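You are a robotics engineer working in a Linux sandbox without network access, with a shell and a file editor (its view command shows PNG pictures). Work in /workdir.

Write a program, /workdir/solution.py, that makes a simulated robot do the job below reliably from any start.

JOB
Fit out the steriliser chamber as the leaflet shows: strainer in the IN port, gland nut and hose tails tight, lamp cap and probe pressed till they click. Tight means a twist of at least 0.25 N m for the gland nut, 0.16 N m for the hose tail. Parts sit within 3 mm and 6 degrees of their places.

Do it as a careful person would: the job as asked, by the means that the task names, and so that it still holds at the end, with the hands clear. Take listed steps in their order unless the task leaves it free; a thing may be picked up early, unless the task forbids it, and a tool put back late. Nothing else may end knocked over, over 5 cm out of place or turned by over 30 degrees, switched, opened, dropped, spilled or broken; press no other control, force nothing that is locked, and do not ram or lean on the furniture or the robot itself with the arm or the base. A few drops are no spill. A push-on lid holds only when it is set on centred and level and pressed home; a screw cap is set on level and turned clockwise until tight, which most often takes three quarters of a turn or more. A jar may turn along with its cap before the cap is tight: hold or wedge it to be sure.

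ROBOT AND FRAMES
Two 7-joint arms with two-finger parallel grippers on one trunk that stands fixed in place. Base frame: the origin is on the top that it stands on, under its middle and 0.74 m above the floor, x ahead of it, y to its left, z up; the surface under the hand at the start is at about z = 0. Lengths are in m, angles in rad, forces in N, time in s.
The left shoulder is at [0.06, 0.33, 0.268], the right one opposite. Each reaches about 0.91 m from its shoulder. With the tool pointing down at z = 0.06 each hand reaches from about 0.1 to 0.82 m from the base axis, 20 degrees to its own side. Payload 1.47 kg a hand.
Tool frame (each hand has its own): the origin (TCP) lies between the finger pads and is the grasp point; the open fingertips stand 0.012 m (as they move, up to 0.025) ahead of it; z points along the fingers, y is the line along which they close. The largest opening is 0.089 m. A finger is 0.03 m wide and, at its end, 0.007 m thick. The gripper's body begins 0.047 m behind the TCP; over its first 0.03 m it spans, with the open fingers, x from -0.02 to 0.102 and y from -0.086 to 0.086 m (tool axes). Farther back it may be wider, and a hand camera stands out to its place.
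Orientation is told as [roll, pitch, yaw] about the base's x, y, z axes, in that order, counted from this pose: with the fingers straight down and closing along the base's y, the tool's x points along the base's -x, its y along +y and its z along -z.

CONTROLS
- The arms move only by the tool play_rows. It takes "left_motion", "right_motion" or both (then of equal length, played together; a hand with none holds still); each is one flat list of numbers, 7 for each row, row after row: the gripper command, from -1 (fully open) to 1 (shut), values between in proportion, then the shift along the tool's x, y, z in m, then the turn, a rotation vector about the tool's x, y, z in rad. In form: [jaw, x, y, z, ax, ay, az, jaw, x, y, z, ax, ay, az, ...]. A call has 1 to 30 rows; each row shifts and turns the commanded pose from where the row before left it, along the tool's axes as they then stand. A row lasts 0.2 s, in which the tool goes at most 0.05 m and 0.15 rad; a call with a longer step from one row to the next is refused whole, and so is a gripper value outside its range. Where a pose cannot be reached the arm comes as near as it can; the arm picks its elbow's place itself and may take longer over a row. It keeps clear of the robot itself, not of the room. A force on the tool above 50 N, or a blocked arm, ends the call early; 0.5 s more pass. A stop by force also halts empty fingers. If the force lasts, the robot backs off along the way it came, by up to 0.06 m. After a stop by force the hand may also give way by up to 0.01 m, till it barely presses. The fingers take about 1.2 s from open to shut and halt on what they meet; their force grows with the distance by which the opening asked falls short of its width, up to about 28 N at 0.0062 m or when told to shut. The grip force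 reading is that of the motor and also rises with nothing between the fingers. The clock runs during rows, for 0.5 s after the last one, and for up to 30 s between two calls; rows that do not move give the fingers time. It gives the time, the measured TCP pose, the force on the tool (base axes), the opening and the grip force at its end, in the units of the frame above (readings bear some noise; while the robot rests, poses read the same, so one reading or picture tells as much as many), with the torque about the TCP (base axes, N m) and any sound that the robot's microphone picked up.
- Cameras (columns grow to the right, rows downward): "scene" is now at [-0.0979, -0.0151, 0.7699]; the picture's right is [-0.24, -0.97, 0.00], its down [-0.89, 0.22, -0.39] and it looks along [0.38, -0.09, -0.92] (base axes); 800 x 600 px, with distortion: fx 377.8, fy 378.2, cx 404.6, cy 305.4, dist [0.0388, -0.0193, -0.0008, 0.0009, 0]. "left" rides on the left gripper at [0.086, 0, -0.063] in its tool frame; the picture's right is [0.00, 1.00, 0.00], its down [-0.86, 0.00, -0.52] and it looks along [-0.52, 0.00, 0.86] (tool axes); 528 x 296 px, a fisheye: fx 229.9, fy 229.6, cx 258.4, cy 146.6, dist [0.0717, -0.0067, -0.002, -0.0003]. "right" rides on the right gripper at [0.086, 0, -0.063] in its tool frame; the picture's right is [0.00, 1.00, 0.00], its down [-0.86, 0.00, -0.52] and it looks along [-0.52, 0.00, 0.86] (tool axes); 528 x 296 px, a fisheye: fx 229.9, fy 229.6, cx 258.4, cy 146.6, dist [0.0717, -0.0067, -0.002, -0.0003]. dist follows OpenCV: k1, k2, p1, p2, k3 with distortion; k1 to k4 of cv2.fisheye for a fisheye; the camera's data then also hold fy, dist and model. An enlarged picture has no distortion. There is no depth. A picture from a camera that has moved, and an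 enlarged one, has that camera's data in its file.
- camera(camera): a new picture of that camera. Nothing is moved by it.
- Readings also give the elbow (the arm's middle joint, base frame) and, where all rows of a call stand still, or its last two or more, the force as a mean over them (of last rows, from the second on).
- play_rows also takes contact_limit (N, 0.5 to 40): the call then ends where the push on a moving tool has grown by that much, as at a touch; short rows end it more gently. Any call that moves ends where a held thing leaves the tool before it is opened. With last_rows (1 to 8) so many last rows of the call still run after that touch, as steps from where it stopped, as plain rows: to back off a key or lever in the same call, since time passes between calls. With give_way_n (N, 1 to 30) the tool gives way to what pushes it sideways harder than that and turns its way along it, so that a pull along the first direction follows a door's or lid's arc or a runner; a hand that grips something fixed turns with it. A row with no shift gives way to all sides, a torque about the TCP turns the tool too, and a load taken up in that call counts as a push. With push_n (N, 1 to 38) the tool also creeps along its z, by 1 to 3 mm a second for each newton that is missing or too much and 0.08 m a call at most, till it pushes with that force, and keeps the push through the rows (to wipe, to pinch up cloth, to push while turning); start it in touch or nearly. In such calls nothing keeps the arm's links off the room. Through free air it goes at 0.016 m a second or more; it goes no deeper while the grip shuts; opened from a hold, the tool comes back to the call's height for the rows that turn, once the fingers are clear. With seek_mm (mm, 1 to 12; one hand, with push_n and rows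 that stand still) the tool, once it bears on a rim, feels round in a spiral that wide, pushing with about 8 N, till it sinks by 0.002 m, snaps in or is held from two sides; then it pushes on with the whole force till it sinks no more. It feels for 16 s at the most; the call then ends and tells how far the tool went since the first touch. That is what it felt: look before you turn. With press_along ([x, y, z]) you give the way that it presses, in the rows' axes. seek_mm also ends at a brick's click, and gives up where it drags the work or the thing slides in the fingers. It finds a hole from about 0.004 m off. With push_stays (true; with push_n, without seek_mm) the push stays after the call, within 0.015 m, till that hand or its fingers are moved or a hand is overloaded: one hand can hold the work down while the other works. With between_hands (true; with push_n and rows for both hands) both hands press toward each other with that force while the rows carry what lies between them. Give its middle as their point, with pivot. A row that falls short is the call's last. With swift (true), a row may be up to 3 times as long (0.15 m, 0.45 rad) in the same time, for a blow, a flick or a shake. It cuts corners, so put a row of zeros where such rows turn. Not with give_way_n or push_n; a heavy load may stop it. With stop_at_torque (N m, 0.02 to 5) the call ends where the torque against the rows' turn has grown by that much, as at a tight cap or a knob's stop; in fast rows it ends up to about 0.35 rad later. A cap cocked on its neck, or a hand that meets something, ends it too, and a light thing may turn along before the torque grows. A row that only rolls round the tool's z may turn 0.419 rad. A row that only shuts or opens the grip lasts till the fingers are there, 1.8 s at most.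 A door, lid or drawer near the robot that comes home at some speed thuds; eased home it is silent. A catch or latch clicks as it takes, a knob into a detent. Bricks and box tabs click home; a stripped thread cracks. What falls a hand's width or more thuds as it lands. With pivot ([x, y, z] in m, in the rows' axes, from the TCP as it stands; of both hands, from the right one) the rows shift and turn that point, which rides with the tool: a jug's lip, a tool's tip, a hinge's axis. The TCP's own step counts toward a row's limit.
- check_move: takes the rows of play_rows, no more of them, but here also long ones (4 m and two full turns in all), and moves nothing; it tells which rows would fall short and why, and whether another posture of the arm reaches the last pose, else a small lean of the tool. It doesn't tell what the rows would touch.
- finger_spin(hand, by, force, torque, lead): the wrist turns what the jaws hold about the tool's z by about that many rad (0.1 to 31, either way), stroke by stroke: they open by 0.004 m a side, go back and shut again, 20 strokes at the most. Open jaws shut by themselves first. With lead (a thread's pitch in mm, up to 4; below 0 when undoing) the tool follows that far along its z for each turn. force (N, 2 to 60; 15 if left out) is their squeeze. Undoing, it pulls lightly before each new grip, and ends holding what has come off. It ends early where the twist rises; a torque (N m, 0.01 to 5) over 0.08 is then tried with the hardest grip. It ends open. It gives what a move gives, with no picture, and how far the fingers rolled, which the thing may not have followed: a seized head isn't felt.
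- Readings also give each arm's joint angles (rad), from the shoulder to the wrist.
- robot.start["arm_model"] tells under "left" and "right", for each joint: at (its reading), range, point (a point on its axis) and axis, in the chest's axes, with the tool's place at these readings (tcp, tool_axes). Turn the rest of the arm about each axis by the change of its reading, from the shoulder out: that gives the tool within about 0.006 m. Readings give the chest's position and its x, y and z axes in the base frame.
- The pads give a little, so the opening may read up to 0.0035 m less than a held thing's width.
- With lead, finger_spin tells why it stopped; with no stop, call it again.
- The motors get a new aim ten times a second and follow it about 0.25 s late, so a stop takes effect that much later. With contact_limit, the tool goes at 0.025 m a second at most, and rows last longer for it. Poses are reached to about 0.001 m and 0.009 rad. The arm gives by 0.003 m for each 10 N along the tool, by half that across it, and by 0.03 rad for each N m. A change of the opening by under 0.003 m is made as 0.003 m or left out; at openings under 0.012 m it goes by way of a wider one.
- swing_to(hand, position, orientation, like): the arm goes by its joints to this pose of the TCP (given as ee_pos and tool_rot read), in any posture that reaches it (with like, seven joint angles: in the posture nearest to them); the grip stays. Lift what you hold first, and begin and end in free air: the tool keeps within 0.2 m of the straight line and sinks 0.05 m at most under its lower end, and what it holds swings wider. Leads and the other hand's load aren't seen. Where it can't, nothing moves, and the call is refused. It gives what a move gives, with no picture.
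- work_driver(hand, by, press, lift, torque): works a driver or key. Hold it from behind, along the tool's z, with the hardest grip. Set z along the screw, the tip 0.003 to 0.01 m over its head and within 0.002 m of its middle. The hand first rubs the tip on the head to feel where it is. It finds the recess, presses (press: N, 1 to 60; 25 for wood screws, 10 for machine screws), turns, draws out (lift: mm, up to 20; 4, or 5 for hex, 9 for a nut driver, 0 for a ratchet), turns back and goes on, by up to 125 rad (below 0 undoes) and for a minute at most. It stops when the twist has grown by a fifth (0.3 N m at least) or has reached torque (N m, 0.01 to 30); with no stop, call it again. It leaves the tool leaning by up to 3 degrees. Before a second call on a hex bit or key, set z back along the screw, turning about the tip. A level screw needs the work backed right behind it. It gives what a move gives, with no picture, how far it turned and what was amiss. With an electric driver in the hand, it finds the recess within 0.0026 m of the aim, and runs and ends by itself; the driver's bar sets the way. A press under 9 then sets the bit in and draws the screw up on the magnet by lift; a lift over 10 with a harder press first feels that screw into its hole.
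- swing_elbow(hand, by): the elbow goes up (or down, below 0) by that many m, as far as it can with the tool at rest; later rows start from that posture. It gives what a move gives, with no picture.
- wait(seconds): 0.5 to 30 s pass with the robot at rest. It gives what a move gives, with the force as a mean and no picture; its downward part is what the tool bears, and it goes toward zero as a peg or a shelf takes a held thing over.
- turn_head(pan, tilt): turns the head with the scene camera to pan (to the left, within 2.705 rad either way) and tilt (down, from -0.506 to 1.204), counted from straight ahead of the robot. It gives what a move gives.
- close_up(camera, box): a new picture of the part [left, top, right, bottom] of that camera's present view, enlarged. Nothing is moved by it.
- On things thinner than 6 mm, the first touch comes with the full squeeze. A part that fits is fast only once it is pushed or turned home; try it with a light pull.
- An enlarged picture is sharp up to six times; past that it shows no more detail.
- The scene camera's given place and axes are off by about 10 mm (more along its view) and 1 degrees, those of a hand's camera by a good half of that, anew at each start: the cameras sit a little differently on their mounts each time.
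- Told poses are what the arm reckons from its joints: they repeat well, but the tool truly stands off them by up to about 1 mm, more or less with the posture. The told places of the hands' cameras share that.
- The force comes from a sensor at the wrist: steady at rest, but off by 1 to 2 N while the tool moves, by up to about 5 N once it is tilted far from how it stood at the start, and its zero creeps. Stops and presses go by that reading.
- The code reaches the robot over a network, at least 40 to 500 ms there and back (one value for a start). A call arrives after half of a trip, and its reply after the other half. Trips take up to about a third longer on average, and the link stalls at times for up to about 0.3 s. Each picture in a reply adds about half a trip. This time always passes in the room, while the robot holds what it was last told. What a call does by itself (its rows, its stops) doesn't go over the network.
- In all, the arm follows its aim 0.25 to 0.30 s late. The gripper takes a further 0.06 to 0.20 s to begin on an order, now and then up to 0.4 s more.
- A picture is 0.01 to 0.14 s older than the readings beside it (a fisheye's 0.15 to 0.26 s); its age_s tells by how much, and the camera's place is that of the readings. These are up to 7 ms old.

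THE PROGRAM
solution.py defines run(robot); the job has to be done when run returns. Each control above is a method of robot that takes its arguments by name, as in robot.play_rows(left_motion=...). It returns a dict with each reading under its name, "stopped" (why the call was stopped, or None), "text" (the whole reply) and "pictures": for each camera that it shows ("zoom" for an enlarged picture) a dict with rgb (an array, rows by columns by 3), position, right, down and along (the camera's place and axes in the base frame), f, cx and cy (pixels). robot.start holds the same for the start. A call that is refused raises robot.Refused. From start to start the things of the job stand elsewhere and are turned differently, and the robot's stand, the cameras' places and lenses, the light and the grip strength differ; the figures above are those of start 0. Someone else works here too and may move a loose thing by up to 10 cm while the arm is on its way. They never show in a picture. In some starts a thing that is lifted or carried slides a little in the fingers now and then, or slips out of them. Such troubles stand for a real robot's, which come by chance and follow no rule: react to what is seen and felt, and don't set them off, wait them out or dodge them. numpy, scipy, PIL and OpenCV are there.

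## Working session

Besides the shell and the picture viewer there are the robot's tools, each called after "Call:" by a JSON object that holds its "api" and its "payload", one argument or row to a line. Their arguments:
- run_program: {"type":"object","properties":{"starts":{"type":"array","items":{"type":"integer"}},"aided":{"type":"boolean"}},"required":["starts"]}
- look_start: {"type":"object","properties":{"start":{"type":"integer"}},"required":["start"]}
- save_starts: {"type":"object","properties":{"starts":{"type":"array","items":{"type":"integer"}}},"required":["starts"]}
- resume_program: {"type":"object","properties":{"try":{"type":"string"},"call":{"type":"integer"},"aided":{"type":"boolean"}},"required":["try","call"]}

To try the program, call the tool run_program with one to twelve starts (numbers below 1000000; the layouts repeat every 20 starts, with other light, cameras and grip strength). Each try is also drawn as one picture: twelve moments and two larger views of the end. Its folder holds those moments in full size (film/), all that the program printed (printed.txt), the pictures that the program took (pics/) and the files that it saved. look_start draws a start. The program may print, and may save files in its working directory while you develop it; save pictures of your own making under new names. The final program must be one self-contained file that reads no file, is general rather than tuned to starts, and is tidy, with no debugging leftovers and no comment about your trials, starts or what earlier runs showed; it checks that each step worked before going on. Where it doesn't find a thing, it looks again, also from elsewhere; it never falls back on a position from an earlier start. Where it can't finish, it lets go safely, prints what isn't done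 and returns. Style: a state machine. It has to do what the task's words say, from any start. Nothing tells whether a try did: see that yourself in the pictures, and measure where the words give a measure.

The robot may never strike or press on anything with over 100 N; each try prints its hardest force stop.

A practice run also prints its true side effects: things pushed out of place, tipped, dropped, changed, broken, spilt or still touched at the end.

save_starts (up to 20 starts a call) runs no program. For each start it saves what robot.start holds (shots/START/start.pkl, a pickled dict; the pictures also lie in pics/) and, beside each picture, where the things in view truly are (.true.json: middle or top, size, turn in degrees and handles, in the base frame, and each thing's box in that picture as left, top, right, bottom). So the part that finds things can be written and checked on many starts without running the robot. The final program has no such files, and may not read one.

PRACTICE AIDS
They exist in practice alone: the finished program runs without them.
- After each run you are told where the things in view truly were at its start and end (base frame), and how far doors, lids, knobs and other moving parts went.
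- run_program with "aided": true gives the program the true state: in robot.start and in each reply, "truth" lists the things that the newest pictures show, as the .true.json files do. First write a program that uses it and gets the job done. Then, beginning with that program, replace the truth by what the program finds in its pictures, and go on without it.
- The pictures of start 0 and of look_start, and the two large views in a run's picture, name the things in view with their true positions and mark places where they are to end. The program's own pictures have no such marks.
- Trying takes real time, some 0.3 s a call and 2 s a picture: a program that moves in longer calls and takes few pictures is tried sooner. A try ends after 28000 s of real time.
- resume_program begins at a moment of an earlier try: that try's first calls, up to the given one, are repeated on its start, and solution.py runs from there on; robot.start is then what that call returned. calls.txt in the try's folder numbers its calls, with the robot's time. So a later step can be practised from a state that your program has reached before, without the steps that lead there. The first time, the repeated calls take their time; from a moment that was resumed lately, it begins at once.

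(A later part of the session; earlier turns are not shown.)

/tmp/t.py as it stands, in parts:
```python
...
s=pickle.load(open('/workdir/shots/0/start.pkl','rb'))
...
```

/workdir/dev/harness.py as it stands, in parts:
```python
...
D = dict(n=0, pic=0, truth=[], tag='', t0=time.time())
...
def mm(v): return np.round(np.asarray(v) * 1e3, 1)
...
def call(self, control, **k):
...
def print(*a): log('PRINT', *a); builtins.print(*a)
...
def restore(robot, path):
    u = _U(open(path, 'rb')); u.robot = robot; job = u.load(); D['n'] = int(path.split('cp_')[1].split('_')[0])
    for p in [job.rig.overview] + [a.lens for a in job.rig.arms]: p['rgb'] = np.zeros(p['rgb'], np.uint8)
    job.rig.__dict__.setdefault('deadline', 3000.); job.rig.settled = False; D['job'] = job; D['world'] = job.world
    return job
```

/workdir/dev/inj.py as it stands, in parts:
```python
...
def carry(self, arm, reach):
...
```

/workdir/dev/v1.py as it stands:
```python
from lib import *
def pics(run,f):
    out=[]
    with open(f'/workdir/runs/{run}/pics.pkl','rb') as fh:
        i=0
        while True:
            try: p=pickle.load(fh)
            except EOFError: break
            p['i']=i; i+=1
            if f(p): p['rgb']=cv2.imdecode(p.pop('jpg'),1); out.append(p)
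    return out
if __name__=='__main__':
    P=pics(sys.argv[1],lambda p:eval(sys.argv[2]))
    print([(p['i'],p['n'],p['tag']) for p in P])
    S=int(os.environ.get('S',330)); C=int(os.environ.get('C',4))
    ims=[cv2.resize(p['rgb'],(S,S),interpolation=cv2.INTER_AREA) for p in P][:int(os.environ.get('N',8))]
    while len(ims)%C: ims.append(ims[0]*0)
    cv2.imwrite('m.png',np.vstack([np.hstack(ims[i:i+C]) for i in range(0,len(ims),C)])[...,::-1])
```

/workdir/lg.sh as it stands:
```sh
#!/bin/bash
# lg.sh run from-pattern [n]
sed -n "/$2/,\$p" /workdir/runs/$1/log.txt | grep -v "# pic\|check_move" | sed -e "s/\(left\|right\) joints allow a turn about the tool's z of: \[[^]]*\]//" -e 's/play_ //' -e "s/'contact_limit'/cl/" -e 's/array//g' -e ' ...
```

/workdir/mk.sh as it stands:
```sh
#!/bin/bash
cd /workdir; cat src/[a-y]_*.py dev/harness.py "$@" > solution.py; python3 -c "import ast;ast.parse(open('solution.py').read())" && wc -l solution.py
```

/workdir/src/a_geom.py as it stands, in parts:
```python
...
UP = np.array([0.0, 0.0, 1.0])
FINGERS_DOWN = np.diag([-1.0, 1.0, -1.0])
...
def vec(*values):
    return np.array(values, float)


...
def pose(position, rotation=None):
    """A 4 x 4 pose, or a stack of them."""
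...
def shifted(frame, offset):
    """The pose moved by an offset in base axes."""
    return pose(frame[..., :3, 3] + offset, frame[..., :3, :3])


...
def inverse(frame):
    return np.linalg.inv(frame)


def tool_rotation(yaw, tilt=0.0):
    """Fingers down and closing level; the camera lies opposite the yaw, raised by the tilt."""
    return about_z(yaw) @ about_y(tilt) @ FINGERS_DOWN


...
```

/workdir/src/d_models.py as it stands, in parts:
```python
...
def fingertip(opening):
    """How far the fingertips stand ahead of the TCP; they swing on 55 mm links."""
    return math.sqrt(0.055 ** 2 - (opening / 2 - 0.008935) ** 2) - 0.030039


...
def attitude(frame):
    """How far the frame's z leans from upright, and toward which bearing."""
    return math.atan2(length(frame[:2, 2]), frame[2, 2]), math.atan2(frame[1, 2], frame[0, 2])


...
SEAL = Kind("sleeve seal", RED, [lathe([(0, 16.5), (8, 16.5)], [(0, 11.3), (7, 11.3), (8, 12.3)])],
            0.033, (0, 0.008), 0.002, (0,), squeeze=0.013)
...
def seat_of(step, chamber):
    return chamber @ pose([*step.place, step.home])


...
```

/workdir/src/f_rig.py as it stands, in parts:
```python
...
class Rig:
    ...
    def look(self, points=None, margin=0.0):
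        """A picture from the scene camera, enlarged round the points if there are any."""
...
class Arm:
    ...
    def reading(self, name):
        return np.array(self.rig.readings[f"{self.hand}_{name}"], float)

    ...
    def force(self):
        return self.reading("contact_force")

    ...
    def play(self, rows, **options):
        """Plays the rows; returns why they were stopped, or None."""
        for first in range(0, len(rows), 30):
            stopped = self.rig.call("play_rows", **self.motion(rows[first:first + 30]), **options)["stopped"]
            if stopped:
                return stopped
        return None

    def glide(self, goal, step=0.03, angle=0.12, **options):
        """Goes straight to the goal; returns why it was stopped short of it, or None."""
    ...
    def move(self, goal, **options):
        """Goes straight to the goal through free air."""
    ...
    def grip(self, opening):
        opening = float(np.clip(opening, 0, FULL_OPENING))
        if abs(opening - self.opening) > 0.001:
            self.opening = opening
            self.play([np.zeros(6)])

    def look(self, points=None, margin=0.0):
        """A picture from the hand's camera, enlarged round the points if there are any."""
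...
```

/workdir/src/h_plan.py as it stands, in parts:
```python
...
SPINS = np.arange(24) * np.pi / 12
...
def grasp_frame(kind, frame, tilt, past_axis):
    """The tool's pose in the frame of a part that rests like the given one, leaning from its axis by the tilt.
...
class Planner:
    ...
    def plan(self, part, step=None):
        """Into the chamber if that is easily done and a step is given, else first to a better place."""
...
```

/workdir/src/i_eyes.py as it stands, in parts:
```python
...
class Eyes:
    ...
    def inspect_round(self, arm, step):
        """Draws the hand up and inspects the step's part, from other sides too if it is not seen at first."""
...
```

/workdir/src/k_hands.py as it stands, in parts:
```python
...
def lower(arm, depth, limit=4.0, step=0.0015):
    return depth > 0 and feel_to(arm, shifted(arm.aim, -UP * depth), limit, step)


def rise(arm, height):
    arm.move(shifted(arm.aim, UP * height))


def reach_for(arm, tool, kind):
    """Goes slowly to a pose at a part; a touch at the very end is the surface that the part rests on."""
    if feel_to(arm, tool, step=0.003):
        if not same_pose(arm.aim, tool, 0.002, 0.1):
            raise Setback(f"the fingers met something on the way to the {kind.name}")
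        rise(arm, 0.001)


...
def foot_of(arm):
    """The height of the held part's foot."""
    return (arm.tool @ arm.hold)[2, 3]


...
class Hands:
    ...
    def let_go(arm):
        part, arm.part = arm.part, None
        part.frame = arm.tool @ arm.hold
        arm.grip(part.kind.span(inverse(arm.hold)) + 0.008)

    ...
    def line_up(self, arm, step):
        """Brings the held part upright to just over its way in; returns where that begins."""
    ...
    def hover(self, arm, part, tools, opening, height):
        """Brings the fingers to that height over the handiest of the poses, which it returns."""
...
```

View /workdir/dev/m.png

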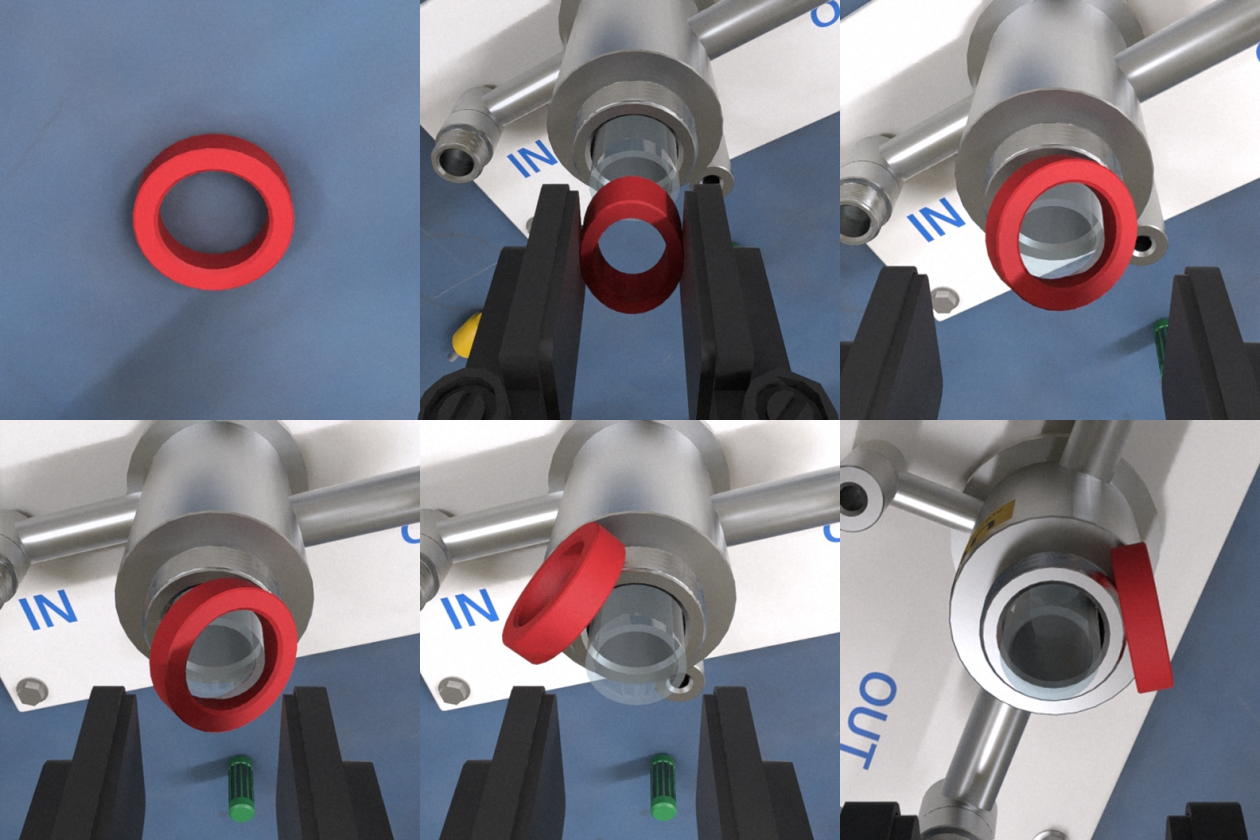

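```bash
cd /workdir && cat dev/ed.py && ls runs/032_start8/*.pkl | head -20 && cat > dev/x1.py <<'EOF'

D['limit'] = 2400
def ease_on(self, arm, step, part, lift=0.007, gap=0.033):
    lean, bearing = attitude(part.frame)
    low_side, seat = vec(math.cos(bearing), math.sin(bearing), 0), seat_of(step, arm.chamber)[:3, 3]
    yaws = bearing + np.pi / 2 + np.add.outer([0, np.pi], [0, -0.2, 0.2]).ravel()
    tools = pose(seat - 0.0005 * low_side + UP * (0.002 + fingertip(gap)), [tool_rotation(yaw) for yaw in yaws])
    tool = self.hover(arm, part, tools, 0.047, 0.025)
    reach_for(arm, tool, SEAL)
    arm.grip(gap)
    arm.move(shifted(arm.aim, UP * lift), step=0.002)
    arm.grip(0.041)
def truth(arm):
    t = [t for t in D['truth'] if t['name'] == 'sleeve seal']
    return t and (t[0]['centre'], t[0]['tilt'])
def run(robot):
    job = restore(robot, '/workdir/runs/032_start8/cp_102_insert.pkl')
    arm, step, part, hands, eyes = job.arm, job.step, job.part, job.hands, job.eyes
    rng = np.random.default_rng(1)
    hands.carry(arm, job.plan.put)
    for trial in range(10):
        mouth = hands.line_up(arm, step)
        off = vec(*rng.normal(0, 0.0007, 2), 0)
        arm.move(shifted(arm.aim, off))
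        lower(arm, foot_of(arm) - mouth[2] + 0.0005, 2.5, 0.0007)
        hands.let_go(arm)
        out = []
        for k in range(4):
            part.frame = eyes.inspect_round(arm, step); out.append(truth(arm))
            if part.frame is None: print(trial, out); return
            if part.frame[2, 3] < step.home + 0.0025 and attitude(part.frame)[0] < 0.1: break
            if k < 3: ease_on(hands, arm, step, part)
        print(trial, mm(off), out)
        if k == 3 and attitude(part.frame)[0] > 0.1: return
        seat = seat_of(step, arm.chamber)
        grasp = grasp_frame(SEAL, seat, 0, None)
        tool = hands.hover(arm, part, pose(seat[:3, 3] + UP * (0.002 + fingertip(0.03)), [tool_rotation(y) for y in SPINS]), 0.041, 0.02)
        reach_for(arm, tool, SEAL)
        arm.grip(0.029)
        arm.move(shifted(arm.aim, UP * 0.03), step=0.005)
        arm.grip(0.020)
        arm.part, arm.hold = part, inverse(tool) @ pose(seat[:3, 3], tool[:3, :3] @ FINGERS_DOWN)
        if not arm.holding: print('not lifted'); arm.look(); print(truth(arm)); return
EOF
./mk.sh dev/x1.py && sed -n 1,60p src/h_plan.py
```

```text
import os
def sub(path, old, new, count=1):
    s=open(os.path.join('/workdir',path)).read(); assert old in s, (path, old[:60]); open(os.path.join('/workdir',path),'w').write(s.replace(old,new,count))
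def between(path, a, b, new):
    s=open(os.path.join('/workdir',path)).read(); i=s.index(a); j=s.index(b,i) if b else len(s); open(os.path.join('/workdir',path),'w').write(s[:i]+new+s[j:])
runs/032_start8/cp_102_insert.pkl
runs/032_start8/cp_110_check.pkl
runs/032_start8/cp_113_press.pkl
runs/032_start8/cp_125_check.pkl
runs/032_start8/cp_128_press.pkl
runs/032_start8/cp_140_check.pkl
runs/032_start8/cp_143_press.pkl
runs/032_start8/cp_155_check.pkl
runs/032_start8/cp_164_press.pkl
runs/032_start8/cp_171_check.pkl
runs/032_start8/cp_181_press.pkl
runs/032_start8/cp_188_check.pkl
runs/032_start8/cp_198_press.pkl
runs/032_start8/cp_205_check.pkl
runs/032_start8/cp_215_press.pkl
runs/032_start8/cp_222_check.pkl
runs/032_start8/cp_232_press.pkl
runs/032_start8/cp_32_find_parts.pkl
runs/032_start8/cp_51_choose.pkl
runs/032_start8/cp_51_take.pkl
2565 solution.py


# ---------------------------------------------------------------- choosing grips

SPINS = np.arange(24) * np.pi / 12
LEANING_TILTS = (0, -0.2, -0.35, -0.5, -0.62, 0.2, 0.35, 0.5)
TURNING_TILTS = (-1.02, 1.02, 0.56, -0.56, 0.72, -0.72, 1.12)
ACROSS_TILTS = tuple(side * (LEVEL + lean) for lean in (0, -0.25, 0.25, -0.5, 0.5) for side in (1, -1))


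def grasp_frame(kind, frame, tilt, past_axis):
    """The tool's pose in the frame of a part that rests like the given one, leaning from its axis by the tilt.

    On a lying part, the deeper corner of the pads reaches so far past its axis."""
    rotation, tip = tool_rotation(0, tilt), fingertip(kind.width)
    if past_axis:
        point = vec(0, 0, tip - (past_axis - 0.0152 * abs(math.cos(tilt))) / abs(math.sin(tilt)))
        along = np.linspace(-0.03, 0.03, 121)
        on_pad = point + along[:, None] * rotation[2]
        touching = (np.abs(on_pad[:, 0]) < 0.014) & (on_pad[:, 2] < tip)
        height = np.mean(kind.zone) - along[touching].mean()
    else:
        point = vec(-(0.012 if kind is SEAL else 0.008) * np.clip(tilt / 0.3, -1, 1), 0, tip)
        height = kind.tip if frame[2, 2] > 0 else kind.height - kind.zone[1] + 0.004
    if abs(tilt) < 1.3:
        corners = (np.array([[-0.0152, 0, tip], [0.0152, 0, tip]]) - point) @ rotation[2]
        height = max(height, 0.002 - corners.min())
    grasp = pose(UP * height - rotation @ point, rotation)
    return pose(UP * kind.height, FINGERS_DOWN) @ grasp if frame[2, 2] < -0.7 else grasp


def grips_on(frames, grasp):
    """The tool's poses for a grasp on a part at each of the frames, turned about the part's axis."""
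    if abs(frames[0, 2, 2]) > 0.7:
        spins = SPINS
    else:
        spins = vec(0, -0.25, 0.25) + (0 if grasp[0, 2] < 0 else np.pi)
    return (frames[:, None] @ pose(np.zeros(3), about_z(spins)) @ grasp).reshape(-1, 4, 4)


def grips_by_ends(part):
    """The tool's poses with the two ends of a lying part between the pads."""
    kind = part.kind
    under = vec(*part.middle[:2], kind.lowest(part.frame) + min(0.004, kind.radius - 0.004))
    yaws = attitude(part.frame)[1] + np.add.outer([-LEVEL, LEVEL], [0, -0.2, 0.2]).ravel()
    return np.array([pose(under + UP * 0.0152 * abs(tilt), tool_rotation(yaw, tilt)) @ pose([aside, 0, -fingertip(kind.height)])
                     for yaw, tilt, aside in grid(yaws, [0, -0.1, 0.1], np.linspace(-0.006, 0.006, 7))])


def grips_anywhere(part, tilt):
    """The tool's poses with some bit of a lying part's length between the pads."""
    kind = part.kind
    grasps = np.array([grasp_frame(kind, part.frame, tilt, depth) for depth in {min(kind.radius - 0.0015, 0.01), 0.0045}])
    changes = [pose(UP * slide, about_z(spin + np.pi * (tilt < 0)))
               for slide, spin in grid(np.arange(-8, 6) * 0.004, [0, -0.15, 0.15, -0.3, 0.3, -0.5, 0.5])]
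    grasps = (np.array(changes)[:, None] @ grasps).reshape(-1, 4, 4)
    waist = apply(inverse(grasps), kind.waist)
    bite = ((np.abs(waist[..., 0]) < 0.013) & (waist[..., 2] < fingertip(kind.width) - 0.001)).sum(1)
    return part.frame @ grasps[bite >= 6]
```

Call:
{"api": "resume_program", "payload": {
  "try": "032_start8",
  "call": 102,
  "aided": true
}}

```text
start 8: the program crashed; ended at 251 s after 40 calls; force stops 0; side effects: none; picture: runs/033_start8/film.png
truly, at the start (base frame, m): quartz sleeve middle [0.36, 0.262, 0.056], turned -83.0 degrees; sleeve seal middle [0.169, -0.3, 0.004], turned 54.0 degrees; purple lamp middle [0.367, 0.208, 0.065], turned -83.0 degrees; inlet strainer middle [0.221, -0.093, 0.016], turned 134.0 degrees; gland nut middle [0.117, -0.209, 0.011], turned -179.0 degrees; lamp cap middle [0.379, -0.461, 0.016], turned 150.0 degrees; hose tail middle [0.434, -0.31, 0.016], turned -58.0 degrees; hose tail middle [0.344, -0.573, 0.016], turned 80.0 degrees; temperature probe middle [0.239, 0.08, 0.01], turned 111.0 degrees; lamp block middle [0.369, 0.188, 0.014], turned -83.0 degrees; leaflet middle [0.618, -0.114, 0.133], turned -89.0 degrees
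truly, at the end (base frame, m): quartz sleeve middle [0.369, -0.12, 0.074], turned -173.0 degrees; sleeve seal middle [0.369, -0.12, 0.127], turned 37.0 degrees; purple lamp middle [0.367, 0.208, 0.065], turned -83.0 degrees; inlet strainer middle [0.221, -0.093, 0.016], turned 134.0 degrees; gland nut middle [0.117, -0.209, 0.011], turned -179.0 degrees; lamp cap middle [0.379, -0.461, 0.016], turned 150.0 degrees; hose tail middle [0.434, -0.31, 0.016], turned -58.0 degrees; hose tail middle [0.344, -0.573, 0.016], turned 80.0 degrees; temperature probe middle [0.239, 0.08, 0.01], turned 111.0 degrees; leaflet middle [0.618, -0.114, 0.133], turned -89.0 degrees; lamp block middle [0.369, 0.188, 0.014], turned -83.0 degrees
0 [0.2 0.6 0. ] [([0.371, -0.118, 0.117], 32), ([0.371, -0.118, 0.117], 22), ([0.37, -0.119, 0.109], 0)]
Traceback (most recent call last):
  File "solution.py", line 2562, in run
    arm.move(shifted(arm.aim, UP * 0.03), step=0.005)
    ~~~~~~~~^^^^^^^^^^^^^^^^^^^^^^^^^^^^^^^^^^^^^^^^^
  File "solution.py", line 887, in move
    raise Setback(f"the {self.hand} hand {stopped}")
<run_path>.Setback: the right hand stopped in row 5 (right hand): the held thing left the tool; the commanded pose is now the measured one
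```

```bash
cd /workdir; ./lg.sh 033_start8 "MEASURE" 60 220
```

```text
MEASURE sleeve seal 0.54 mouth-nom [-0.4 -0.3 -0.4] foot-mouth [-0.5 0.8 15.3] axis [ 0.001 -0.003] est-true (([-0.2, 0.3,-0.1]),0)
 # 108 208.2 r (1,[0.5,0.4,11.3],[0.0,0.01,0.0]) p [369.7,-120.9,147.2] [0.0,0.002,2.616] F [-0.4,-0.3,0.0] T [0.04,-0.06,0.02] w 0.0218 4.0 
 # 109 209.2 r (1,[-0.1,-0.6,-0.0],[0.0,0.0,0.0]) p [370.3,-120.0,147.0] [-0.002,0.004,2.618] F [-0.2,0.0,0.0] T [-0.01,-0.04,0.02] w 0.0218 4.2 
 # 110 211.5 r (7,[-0.0,0.0,4.3],[0.0,0.0,0.0]) {cl: 2.5} p [370.4,-120.2,143.0] [-0.002,0.004,2.616] F [0.1,0.1,1.6] T [0.0,-0.02,0.02] w 0.0218 4.1 
 # 111 212.8 r (1,[0.0,0.0,0.0],[0.0,0.0,0.0]) p [370.2,-120.3,142.8] [-0.002,0.004,2.618] F [0.0,0.0,0.2] T [-0.01,-0.01,0.02] w 0.0413 0.1 
 # 112 214.1 r (3,[0.2,-0.0,-25.1],[0.0,0.0,0.0]) p [370.4,-120.2,168.6] [-0.003,0.003,2.616] F [0.2,0.0,-0.1] T [-0.01,0.03,0.01] w 0.0413 0.1 
INSPECT sleeve seal 0.57 0.88 (([0.4,0. ,9.3]),([33.,70.])) true ([0.371,-0.118,0.117],np.float64(8.0),32)
 # 115 217.8 r (1,[0.0,0.0,0.0],[0.0,0.0,0.0]) p [370.4,-120.1,168.3] [-0.002,0.003,2.618] F [0.0,0.1,-0.1] T [-0.02,0.0,0.01] w 0.0474 0.1 
 # 117 219.0 r (1,[-0.4,0.7,1.6],[-0.0,-0.01,0.01]) p [369.5,-121.1,166.3] [-0.002,0.003,2.599] F [-0.2,0.0,0.0] T [-0.02,-0.04,0.01] w 0.0474 0.0 
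 # 118 219.9 r (1,[0.0,0.0,10.0],[0.0,0.0,0.0]) p [369.4,-121.1,156.4] [-0.002,0.003,2.599] F [0.0,0.1,0.0] T [-0.02,-0.02,0.01] w 0.0474 0.1 
 # 119 222.4 r (9,[0.0,0.0,25.0],[0.0,0.0,0.0]) {cl: 4.0} p [369.4,-121.0,131.1] [-0.002,0.003,2.6] F [-0.2,0.0,-0.1] T [-0.02,-0.04,0.01] w 0.0474 0.1 
 # 120 223.7 r (1,[0.0,0.0,0.0],[0.0,0.0,0.0]) p [369.8,-120.5,131.8] [-0.005,0.003,2.601] F [1.2,2.0,0.3] T [0.06,-0.07,0.0] w 0.0339 1.5 
 # 121 225.3 r (4,[0.0,0.0,-7.0],[0.0,0.0,0.0]) p [370.0,-120.6,139.0] [-0.002,0.004,2.599] F [-0.2,-0.1,-0.2] T [-0.01,-0.04,0.01] w 0.0333 0.1 
 # 122 226.4 r (1,[0.0,0.0,0.0],[0.0,0.0,0.0]) p [370.0,-120.7,138.9] [-0.002,0.004,2.599] F [-0.1,-0.1,-0.1] T [0.0,-0.02,0.01] w 0.0413 0.1 
 # 123 227.7 r (3,[0.0,0.0,-29.6],[0.0,0.0,0.0]) p [369.5,-120.6,168.4] [-0.003,0.004,2.599] F [0.0,-0.1,-0.2] T [0.0,-0.01,0.0] w 0.0413 0.0 
INSPECT sleeve seal 0.57 0.94 (([-0.9, 1. , 7.2]),([23.,52.])) true ([0.371,-0.118,0.117],np.float64(8.0),22)
 # 126 231.3 r (1,[0.0,0.0,0.0],[0.0,0.0,0.0]) p [369.3,-120.7,168.2] [-0.002,0.004,2.599] F [0.0,-0.1,-0.2] T [0.01,-0.02,0.0] w 0.0474 0.1 
 # 128 232.4 r (1,[-0.2,0.0,1.6],[0.0,0.0,-0.08]) p [369.4,-120.9,167.0] [0.0,-0.002,2.679] F [-0.1,-0.2,0.2] T [0.02,-0.04,0.01] w 0.0474 0.1 
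 # 129 233.3 r (1,[0.0,0.0,10.0],[0.0,0.0,0.0]) p [369.0,-120.9,156.2] [0.0,0.0,2.679] F [0.0,-0.2,-0.2] T [0.02,-0.02,0.01] w 0.0474 0.1 
 # 130 235.8 r (9,[0.0,0.0,25.0],[0.0,0.0,0.0]) {cl: 4.0} p [369.5,-120.4,131.8] [0.0,0.0,2.679] F [0.0,0.0,0.0] T [-0.01,-0.01,0.02] w 0.0474 0.0 
 # 131 237.2 r (1,[0.0,0.0,0.0],[0.0,0.0,0.0]) p [369.5,-120.5,131.7] [0.0,0.0,2.679] F [0.1,0.0,0.0] T [-0.01,0.0,0.02] w 0.0336 0.3 
 # 132 238.7 r (4,[0.0,0.0,-7.0],[0.0,0.0,0.0]) p [369.1,-120.8,138.5] [0.0,0.0,2.679] F [0.1,0.0,-0.4] T [0.0,0.01,0.01] w 0.0336 0.5 
 # 133 240.1 r (1,[0.0,0.0,0.0],[0.0,0.0,0.0]) p [369.1,-120.8,138.5] [0.0,0.0,2.679] F [0.0,-0.1,-0.2] T [0.01,-0.01,0.01] w 0.0403 0.0 
 # 134 241.4 r (3,[0.0,0.0,-29.6],[0.0,0.0,0.0]) p [369.3,-120.8,168.6] [-0.002,0.0,2.679] F [-0.1,-0.1,-0.3] T [0.0,-0.03,0.01] w 0.0403 0.0 
INSPECT sleeve seal 0.58 0.69 (([0.4,0.9,0. ]),([ 1.,126.])) true ([0.37,-0.119,0.109],np.float64(0.0),0)
PRINT 0 [0.2 0.6 0. ] [([0.371,-0.118,0.117],32),([0.371,-0.118,0.117],22),([0.37,-0.119,0.109],0)]
 # 138 244.5 r (1,[0.1,-0.5,6.4],[0.0,0.0,0.06]) p [369.6,-120.5,161.9] [-0.002,0.0,2.616] F [0.0,0.0,0.2] T [-0.02,-0.01,0.02] w 0.0403 0.0 
 # 139 245.4 r (1,[0.0,0.0,10.0],[0.0,0.0,0.0]) p [369.9,-120.5,151.8] [-0.002,0.0,2.618] F [0.0,0.0,0.0] T [-0.01,-0.02,0.02] w 0.0403 0.0 
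 # 140 247.6 r (7,[0.0,0.0,20.0],[0.0,0.0,0.0]) {cl: 4.0} p [369.3,-120.2,131.4] [-0.002,0.0,2.618] F [-0.2,-0.2,0.0] T [0.01,-0.03,0.02] w 0.0403 0.1 
 # 141 249.4 r (1,[0.0,0.0,0.0],[0.0,0.0,0.0]) p [369.2,-120.2,131.4] [-0.002,0.0,2.618] F [-0.2,-0.2,0.2] T [0.01,-0.03,0.01] w 0.0323 13.8 
 # 142 250.8 r (7,[0.0,0.0,-30.0],[0.0,0.0,0.0]) p [369.1,-120.7,149.8] [-0.003,0.002,2.618] F [0.0,-0.3,-0.4] T [0.02,-0.01,0.01] w 0.0294 5.9 | stopped in row 5 (right hand): the held thing left the tool; the commanded
```

```bash
cd /workdir && cat > dev/x1.py <<'EOF'

D['limit'] = 2400
def truth(arm, look=True):
    if look: arm.look(vec(0.37, -0.12, 0.115), 0.035)
    t = [t for t in D['truth'] if t['name'] == 'sleeve seal']; s = [t for t in D['truth'] if t['name'] == 'quartz sleeve']
    return t and (mm(t[0]['centre']).astype(int).tolist(), t[0]['tilt'], s and round(s[0]['centre'][2] * 1e3), round(arm.width * 1e3, 1), float(arm.reading('finger_force')))
def ease_on(self, arm, step, part, lift=0.007, gap=0.033):
    lean, bearing = attitude(part.frame)
    low_side, seat = vec(math.cos(bearing), math.sin(bearing), 0), seat_of(step, arm.chamber)[:3, 3]
    yaws = bearing + np.pi / 2 + np.add.outer([0, np.pi], [0, -0.2, 0.2]).ravel()
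    tools = pose(seat - 0.0005 * low_side + UP * (0.002 + fingertip(gap)), [tool_rotation(yaw) for yaw in yaws])
    tool = self.hover(arm, part, tools, 0.047, 0.025)
    reach_for(arm, tool, SEAL)
    arm.grip(gap); print('  shut', truth(arm))
    for k in range(4):
        arm.move(shifted(arm.aim, UP * 0.002), step=0.002); print('  up', truth(arm), arm.force)
    for k in range(4):
        lower(arm, 0.002, 3, 0.001); print('  down', truth(arm), arm.force)
    arm.grip(0.041)
def run(robot):
    job = restore(robot, '/workdir/runs/032_start8/cp_102_insert.pkl')
    arm, step, part, hands, eyes = job.arm, job.step, job.part, job.hands, job.eyes
    rng = np.random.default_rng(1)
    hands.carry(arm, job.plan.put)
    for trial in range(3):
        mouth = hands.line_up(arm, step)
        off = vec(*rng.normal(0, 0.0007, 2), 0)
        arm.move(shifted(arm.aim, off))
        lower(arm, foot_of(arm) - mouth[2] + 0.0005, 2.5, 0.0007)
        if trial:
            arm.grip(0.0325); print('  eased', truth(arm))
            for k in range(3): lower(arm, 0.002, 3, 0.001); print('  down', truth(arm), arm.force)
        hands.let_go(arm)
        out = []
        for k in range(4):
            part.frame = eyes.inspect_round(arm, step); print(truth(arm, False))
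            if part.frame is None: return
            if part.frame[2, 3] < step.home + 0.0025 and attitude(part.frame)[0] < 0.1: break
            if k < 3: ease_on(hands, arm, step, part)
        if k == 3 and attitude(part.frame)[0] > 0.1: return
        seat = seat_of(step, arm.chamber)
        tool = hands.hover(arm, part, pose(seat[:3, 3] + UP * (0.002 + fingertip(0.03)), [tool_rotation(y) for y in SPINS]), 0.041, 0.02)
        reach_for(arm, tool, SEAL)
        arm.grip(0.0322); print('  regrip', truth(arm))
        arm.glide(shifted(arm.aim, UP * 0.018), step=0.003); print('  lifted', truth(arm))
        arm.grip(0.020)
        arm.part, arm.hold = part, inverse(tool) @ pose(seat[:3, 3], tool[:3, :3] @ FINGERS_DOWN)
        if not arm.holding: print('not lifted', truth(arm)); return
        rise(arm, 0.01)
EOF
./mk.sh dev/x1.py
```

```text
2571 solution.py
```

Call:
{"api": "resume_program", "payload": {
  "try": "032_start8",
  "call": 102,
  "aided": true
}}

```text
start 8: the program ran to its end; ended at 325 s after 120 calls; force stops 0; side effects: none; picture: runs/034_start8/film.png
truly, at the start (base frame, m): quartz sleeve middle [0.36, 0.262, 0.056], turned -83.0 degrees; sleeve seal middle [0.169, -0.3, 0.004], turned 54.0 degrees; purple lamp middle [0.367, 0.208, 0.065], turned -83.0 degrees; inlet strainer middle [0.221, -0.093, 0.016], turned 134.0 degrees; gland nut middle [0.117, -0.209, 0.011], turned -179.0 degrees; lamp cap middle [0.379, -0.461, 0.016], turned 150.0 degrees; hose tail middle [0.434, -0.31, 0.016], turned -58.0 degrees; hose tail middle [0.344, -0.573, 0.016], turned 80.0 degrees; temperature probe middle [0.239, 0.08, 0.01], turned 111.0 degrees; lamp block middle [0.369, 0.188, 0.014], turned -83.0 degrees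; leaflet middle [0.618, -0.114, 0.133], turned -89.0 degrees
truly, at the end (base frame, m): quartz sleeve middle [0.37, -0.12, 0.068], turned -177.0 degrees; sleeve seal middle [0.37, -0.118, 0.117], turned 31.0 degrees; purple lamp middle [0.367, 0.208, 0.065], turned -83.0 degrees; inlet strainer middle [0.221, -0.093, 0.016], turned 134.0 degrees; gland nut middle [0.117, -0.209, 0.011], turned -179.0 degrees; lamp cap middle [0.379, -0.461, 0.016], turned 150.0 degrees; hose tail middle [0.434, -0.31, 0.016], turned -58.0 degrees; hose tail middle [0.344, -0.573, 0.016], turned 80.0 degrees; temperature probe middle [0.239, 0.08, 0.01], turned 111.0 degrees; leaflet middle [0.618, -0.114, 0.133], turned -89.0 degrees; lamp block middle [0.369, 0.188, 0.014], turned -83.0 degrees
([371, -117, 117], 32, 68, 41.3, 0.2)
  shut ([370, -119, 118], 32, 68, 33.6, 1.3)
  up ([370, -119, 118], 31, 69, 33.6, 0.3) [ 0.5  0.9 -0.7]
  up ([370, -119, 121], 31, 71, 33.3, 0.7) [ 0.1  0.2 -0.4]
  up ([370, -119, 123], 31, 73, 33.3, 0.4) [ 0.2  0.2 -0.5]
  up ([371, -118, 117], 32, 68, 33.3, 0.1) [ 0.   0.2 -0.2]
  down ([371, -118, 117], 32, 68, 33.3, 0.1) [ 0.   0.1 -0.1]
  down ([371, -118, 118], 34, 68, 33.6, 0.0) [0.6 0.  1.4]
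  down ([372, -118, 118], 36, 68, 33.3, 0.6) [-0.3  0.1  0.4]
  down ([371, -118, 118], 35, 68, 33.3, 0.9) [0.1 0.4 0.5]
([371, -118, 117], 32, 68, 41.3, 0.1)
  shut ([370, -119, 118], 32, 68, 33.6, 0.8)
  up ([370, -119, 118], 31, 68, 33.6, 0.5) [0.1 0.4 0. ]
  up ([370, -119, 119], 26, 69, 33.6, 0.1) [ 0.4  0.5 -0.6]
  up ([372, -117, 117], 34, 68, 33.6, 0.5) [0.2 0.1 0.3]
  up ([372, -117, 117], 32, 68, 33.3, 0.0) [-0.1  0.1 -0.1]
  down ([372, -117, 117], 33, 68, 33.3, 0.2) [-0.3  0.   0. ]
  down ([371, -117, 118], 34, 68, 33.3, 0.0) [-0.1  0.   0.2]
  down ([371, -117, 118], 36, 68, 33.6, 0.3) [ 0.2 -0.2  0.4]
  down ([371, -118, 118], 36, 68, 33.3, 0.1) [-0.2  0.1  0.2]
([370, -117, 117], 32, 68, 41.3, 0.1)
  shut ([370, -119, 117], 32, 68, 33.6, 1.0)
  up ([370, -119, 118], 29, 68, 33.6, 0.4) [0.4 0.2 0.3]
  up ([370, -119, 117], 29, 68, 33.9, 1.2) [1.1 2.4 1.8]
  up ([370, -119, 117], 25, 68, 33.9, 1.1) [ 1.8  3.1 -0.3]
  up ([369, -120, 117], 22, 68, 33.6, 0.1) [ 0.1  0.  -0.1]
  down ([369, -120, 117], 23, 68, 33.6, 0.0) [ 0.5  0.1 -0.1]
  down ([369, -119, 117], 23, 68, 33.6, 0.1) [0.2 0.1 0. ]
  down ([369, -119, 117], 23, 68, 33.3, 0.0) [ 0.1  0.1 -0.2]
  down ([369, -119, 117], 23, 68, 33.6, 0.8) [1.3 1.3 1.2]
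([370, -118, 117], 23, 68, 40.6, 0.0)
```

```bash
cd /workdir && cat > dev/x1.py <<'EOF'

D['limit'] = 2400
def truth(arm, look=True):
    if look: arm.look(vec(0.37, -0.12, 0.115), 0.035)
    t = [t for t in D['truth'] if t['name'] == 'sleeve seal']; s = [t for t in D['truth'] if t['name'] == 'quartz sleeve']
    return t and (mm(t[0]['centre']).astype(int).tolist(), t[0]['tilt'], s and round(s[0]['centre'][2] * 1e3), round(arm.width * 1e3, 1), float(arm.reading('finger_force')), mm(arm.tool[:3, 3]).tolist(), arm.force.tolist())
def run(robot):
    job = restore(robot, '/workdir/runs/032_start8/cp_102_insert.pkl')
    arm, step, part, hands, eyes = job.arm, job.step, job.part, job.hands, job.eyes
    hands.carry(arm, job.plan.put)
    mouth = hands.line_up(arm, step); over = arm.aim
    print([t for t in D['truth'] if t['name'] == 'sleeve seal'])
    for gap in (0.020, 0.024, 0.028, 0.0312):
        arm.grip(gap); print('gap', gap, truth(arm))
        lower(arm, foot_of(arm) - mouth[2] + 0.003, 2.5, 0.0007); print('   lowered', truth(arm))
        arm.glide(over)
    arm.grip(0.028)
    lower(arm, foot_of(arm) - mouth[2], 2.5, 0.0007)
    arm.grip(0.0325); print('  eased', truth(arm))
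    for k in range(3): lower(arm, 0.0015, 3, 0.001); print('  down', truth(arm))
    arm.grip(0.041); print(truth(arm))
EOF
./mk.sh dev/x1.py
```

```text
2543 solution.py
```

Call:
{"api": "resume_program", "payload": {
  "try": "032_start8",
  "call": 102,
  "aided": true
}}

```text
start 8: the program ran to its end; ended at 254 s after 50 calls; force stops 0; side effects: none; picture: runs/035_start8/film.png
truly, at the start (base frame, m): quartz sleeve middle [0.36, 0.262, 0.056], turned -83.0 degrees; sleeve seal middle [0.169, -0.3, 0.004], turned 54.0 degrees; purple lamp middle [0.367, 0.208, 0.065], turned -83.0 degrees; inlet strainer middle [0.221, -0.093, 0.016], turned 134.0 degrees; gland nut middle [0.117, -0.209, 0.011], turned -179.0 degrees; lamp cap middle [0.379, -0.461, 0.016], turned 150.0 degrees; hose tail middle [0.434, -0.31, 0.016], turned -58.0 degrees; hose tail middle [0.344, -0.573, 0.016], turned 80.0 degrees; temperature probe middle [0.239, 0.08, 0.01], turned 111.0 degrees; lamp block middle [0.369, 0.188, 0.014], turned -83.0 degrees; leaflet middle [0.618, -0.114, 0.133], turned -89.0 degrees
truly, at the end (base frame, m): quartz sleeve middle [0.37, -0.12, 0.068], turned -173.0 degrees; sleeve seal middle [0.37, -0.12, 0.115], turned 37.0 degrees; purple lamp middle [0.367, 0.208, 0.065], turned -83.0 degrees; inlet strainer middle [0.221, -0.093, 0.016], turned 134.0 degrees; gland nut middle [0.117, -0.209, 0.011], turned -179.0 degrees; lamp cap middle [0.379, -0.461, 0.016], turned 150.0 degrees; hose tail middle [0.434, -0.31, 0.016], turned -58.0 degrees; hose tail middle [0.344, -0.573, 0.016], turned 80.0 degrees; temperature probe middle [0.239, 0.08, 0.01], turned 111.0 degrees; leaflet middle [0.618, -0.114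, 0.133], turned -89.0 degrees; lamp block middle [0.369, 0.188, 0.014], turned -83.0 degrees
[{'name': 'sleeve seal', 'centre': [0.369, -0.12, 0.137], 'size': [0.033, 0.033, 0.008], 'yaw': 30.0, 'tilt': 0, 'foot_top_z': [0.133, 0.141]}]
gap 0.02 ([370, -121, 127], 1, 68, 21.8, 3.6, [369.6, -120.8, 147.6], [-0.1, -0.3, 0.0])
   lowered ([370, -120, 122], 0, 68, 21.8, 4.6, [369.4, -120.6, 143.3], [-0.1, 0.0, 0.3])
gap 0.024 ([370, -120, 122], 0, 68, 25.0, 2.0, [369.4, -120.9, 147.0], [0.3, -0.1, 0.1])
   lowered ([370, -120, 122], 0, 68, 25.0, 2.4, [369.8, -120.3, 147.2], [0.2, -0.2, -0.2])
gap 0.028 ([370, -120, 122], 0, 68, 28.2, 0.5, [369.8, -120.3, 147.1], [0.2, -0.1, 0.0])
   lowered ([370, -120, 122], 0, 68, 28.2, 1.2, [370.0, -120.2, 146.9], [0.1, -0.1, 0.1])
gap 0.0312 ([371, -119, 117], 23, 68, 30.7, 0.1, [370.0, -120.2, 147.0], [0.1, 0.0, -0.1])
   lowered ([371, -119, 117], 24, 68, 30.7, 0.1, [369.8, -120.8, 140.4], [0.1, 0.2, 1.1])
  eased ([371, -119, 117], 23, 68, 32.6, 0.0, [369.7, -121.1, 143.6], [0.0, 0.1, -0.4])
  down ([371, -119, 117], 23, 68, 32.6, 0.0, [369.8, -121.1, 142.6], [0.0, 0.1, -0.2])
  down ([371, -120, 116], 21, 68, 32.6, 0.0, [369.8, -121.0, 140.6], [-0.1, 0.1, 0.1])
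  down ([370, -120, 115], 15, 68, 32.6, 0.1, [369.7, -120.9, 139.3], [0.2, -0.1, 0.0])
([370, -120, 115], 15, 68, 40.6, 0.0, [369.7, -120.9, 139.3], [0.1, -0.1, 0.0])
```

```bash
cd /workdir/dev && S=300 C=4 N=12 python v1.py 035_start8 "p['i'] in (1,2,3,5,7,8,9,12)"; cd ..; ./lg.sh 035_start8 "MEASURE" 16 200 | grep -v PRINT
```

```text
[(1, 110, ':<module>>run>truth'), (2, 113, ':<module>>run>truth'), (3, 117, ':<module>>run>truth'), (5, 124, ':<module>>run>truth'), (7, 131, ':<module>>run>truth'), (8, 134, ':<module>>run>truth'), (9, 140, ':<module>>run>truth'), (12, 149, ':<module>>run>truth')]
MEASURE sleeve seal 0.54 mouth-nom [-0.4 -0.2 -0.5] foot-mouth [-0.7 0.6 15.1] axis [ 0.007 -0.006] est-true (([-0.5, 0.1,-0.3]),0)
 # 108 208.2 r (1,[0.4,0.3,11.3],[0.0,0.01,-0.0]) p [369.8,-120.9,147.5] [0.002,0.01,2.615] F [-0.2,-0.2,0.0] T [0.01,-0.03,0.01] w 0.0218 4.2 
 # 111 212.4 r (11,[-0.1,0.0,7.4],[0.0,0.0,0.0]) {cl: 2.5} p [370.2,-120.6,143.1] [0.0,0.01,2.615] F [-0.2,-0.2,0.6] T [0.01,-0.05,0.01] w 0.0218 4.2 | stopped in row 9 (right hand): TOUCH
 # 114 214.9 r (1,[0.0,-0.0,-4.1],[0.0,0.0,0.0]) p [369.3,-120.9,147.1] [0.0,0.01,2.615] F [0.2,-0.2,-0.2] T [0.01,0.03,0.01] w 0.0218 4.4 
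 # 115 216.4 r (1,[0.0,0.0,0.0],[0.0,0.0,0.0]) p [369.4,-120.9,147.0] [0.0,0.01,2.615] F [0.1,-0.2,0.2] T [0.01,0.0,0.01] w 0.0243 1.9 
 # 118 219.5 r (10,[-0.0,0.0,6.8],[0.0,0.0,0.0]) {cl: 2.5} p [369.8,-120.6,146.8] [0.0,0.01,2.615] F [0.2,-0.1,-0.2] T [0.0,0.03,0.01] w 0.025 2.1 | stopped in row 4 (right hand): TOUCH
 # 121 221.9 r (1,[0.0,-0.0,-0.4],[0.0,0.0,0.0]) p [369.8,-120.3,147.2] [0.0,0.01,2.615] F [0.2,-0.1,-0.2] T [0.0,0.01,0.01] w 0.025 2.0 
 # 122 223.3 r (1,[0.0,0.0,0.0],[0.0,0.0,0.0]) p [369.8,-120.3,147.1] [0.0,0.01,2.615] F [0.1,-0.2,-0.1] T [0.01,0.01,0.01] w 0.0285 1.7 
 # 125 226.2 r (10,[-0.1,0.0,6.9],[0.0,0.0,0.0]) {cl: 2.5} p [370.0,-120.2,146.9] [0.0,0.01,2.615] F [0.0,-0.2,0.4] T [0.0,0.0,0.01] w 0.0285 0.9 | stopped in row 4 (right hand): TOUCH
```

View /workdir/dev/m.png

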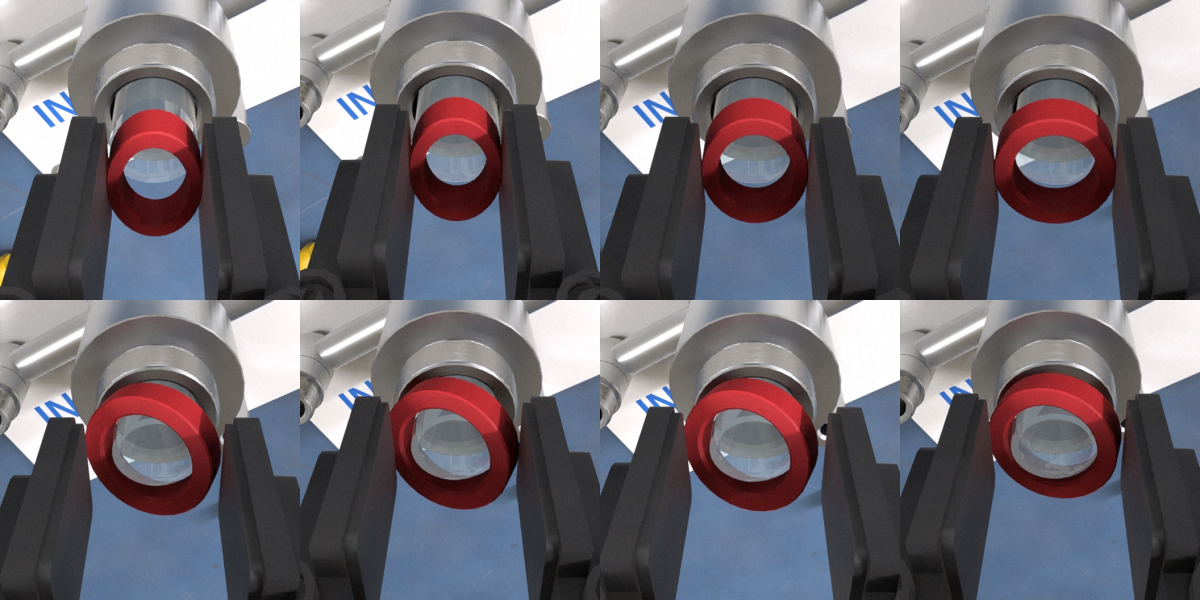

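```bash
cd /workdir && cat > dev/x1.py <<'EOF'

D['limit'] = 2400
def truth(arm, look=True):
    if look: arm.look(vec(*arm.chamber[:2, 3], 0.115), 0.035)
    t = [t for t in D['truth'] if t['name'] == 'sleeve seal']; s = [t for t in D['truth'] if t['name'] == 'quartz sleeve']
    D['seal'] = t and t[0]
    return t and f"{mm(t[0]['centre']).astype(int).tolist()} {t[0]['tilt']}deg s{s and round(s[0]['centre'][2] * 1e3)} w{arm.width * 1e3:.1f} f{arm.reading('finger_force')}"
def relift(job):
    arm, step, part, hands = job.arm, job.step, job.part, job.hands
    seat = seat_of(step, arm.chamber)
    tool = pose(seat[:3, 3] + UP * (0.0015 + fingertip(0.03)), arm.aim[:3, :3])
    reach_for(arm, tool, SEAL)
    arm.grip(0.031)
    for _ in range(3): arm.glide(shifted(tool, UP * 0.016), step=0.002)
    arm.rig.call('wait', seconds=1); a = truth(arm)
    arm.grip(0.020)
    arm.part, arm.hold = part, inverse(tool) @ pose(seat[:3, 3], tool[:3, :3] @ FINGERS_DOWN)
    arm.glide(shifted(tool, UP * 0.028)); print('   relift', a, '|', truth(arm))
    return arm.holding and D['seal']['tilt'] < 6
def circle(arm, radius, turns, depth):
    a = np.arange(1, 8 * turns + 1) * np.pi / 4
    pts = np.c_[radius * np.cos(a), radius * np.sin(a), depth * a / a[-1]]
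    pts = np.vstack([[0, 0, 0], pts, [0, 0, depth]])
    arm.play([np.r_[d, 0, 0, 0] for d in np.diff(pts, axis=0)])
    arm.aim = arm.aim @ pose([0, 0, depth])
def run(robot):
    job = restore(robot, '/workdir/runs/032_start8/cp_102_insert.pkl')
    arm, step, part, hands, eyes = job.arm, job.step, job.part, job.hands, job.eyes
    hands.carry(arm, job.plan.put)
    for trial in range(6):
        mouth = hands.line_up(arm, step)
        lower(arm, foot_of(arm) - mouth[2] + 0.0003, 2.5, 0.0007)
        arm.grip(0.0285); out = [truth(arm)]
        lower(arm, 0.004, 6, 0.001); out.append(truth(arm))
        arm.grip(0.0325); out.append(truth(arm))
        circle(arm, 0.0012, 2, 0.002); out.append(truth(arm))
        circle(arm, 0.0008, 2, 0.004); out.append(truth(arm))
        hands.let_go(arm); out.append(truth(arm))
        print(trial, ' | '.join(out))
        if D['seal']['centre'][2] > 0.1105 or not relift(job): return
EOF
./mk.sh dev/x1.py
```

```text
2562 solution.py
```

Call:
{"api": "resume_program", "payload": {
  "try": "032_start8",
  "call": 102,
  "aided": true
}}

```text
start 8: the program ran to its end; ended at 234 s after 25 calls; force stops 0; side effects: none; picture: runs/036_start8/film.png
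truly, at the start (base frame, m): quartz sleeve middle [0.36, 0.262, 0.056], turned -83.0 degrees; sleeve seal middle [0.169, -0.3, 0.004], turned 54.0 degrees; purple lamp middle [0.367, 0.208, 0.065], turned -83.0 degrees; inlet strainer middle [0.221, -0.093, 0.016], turned 134.0 degrees; gland nut middle [0.117, -0.209, 0.011], turned -179.0 degrees; lamp cap middle [0.379, -0.461, 0.016], turned 150.0 degrees; hose tail middle [0.434, -0.31, 0.016], turned -58.0 degrees; hose tail middle [0.344, -0.573, 0.016], turned 80.0 degrees; temperature probe middle [0.239, 0.08, 0.01], turned 111.0 degrees; lamp block middle [0.369, 0.188, 0.014], turned -83.0 degrees; leaflet middle [0.618, -0.114, 0.133], turned -89.0 degrees
truly, at the end (base frame, m): quartz sleeve middle [0.37, -0.121, 0.068], turned -179.0 degrees; sleeve seal middle [0.37, -0.123, 0.117], turned 27.0 degrees; purple lamp middle [0.367, 0.208, 0.065], turned -83.0 degrees; inlet strainer middle [0.221, -0.093, 0.016], turned 134.0 degrees; gland nut middle [0.117, -0.209, 0.011], turned -179.0 degrees; lamp cap middle [0.379, -0.461, 0.016], turned 150.0 degrees; hose tail middle [0.434, -0.31, 0.016], turned -58.0 degrees; hose tail middle [0.344, -0.573, 0.016], turned 80.0 degrees; temperature probe middle [0.239, 0.08, 0.01], turned 111.0 degrees; leaflet middle [0.618, -0.114, 0.133], turned -89.0 degrees; lamp block middle [0.369, 0.188, 0.014], turned -83.0 degrees
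0 [370, -121, 122] 0deg s68 w28.5 f0.1 | [370, -120, 121] 11deg s68 w28.8 f0.9 | [368, -123, 117] 33deg s68 w32.6 f0.0 | [369, -123, 117] 33deg s68 w32.6 f0.2 | [367, -128, 121] 65deg s68 w32.6 f0.1 | [370, -123, 117] 32deg s68 w40.6 f0.1
```

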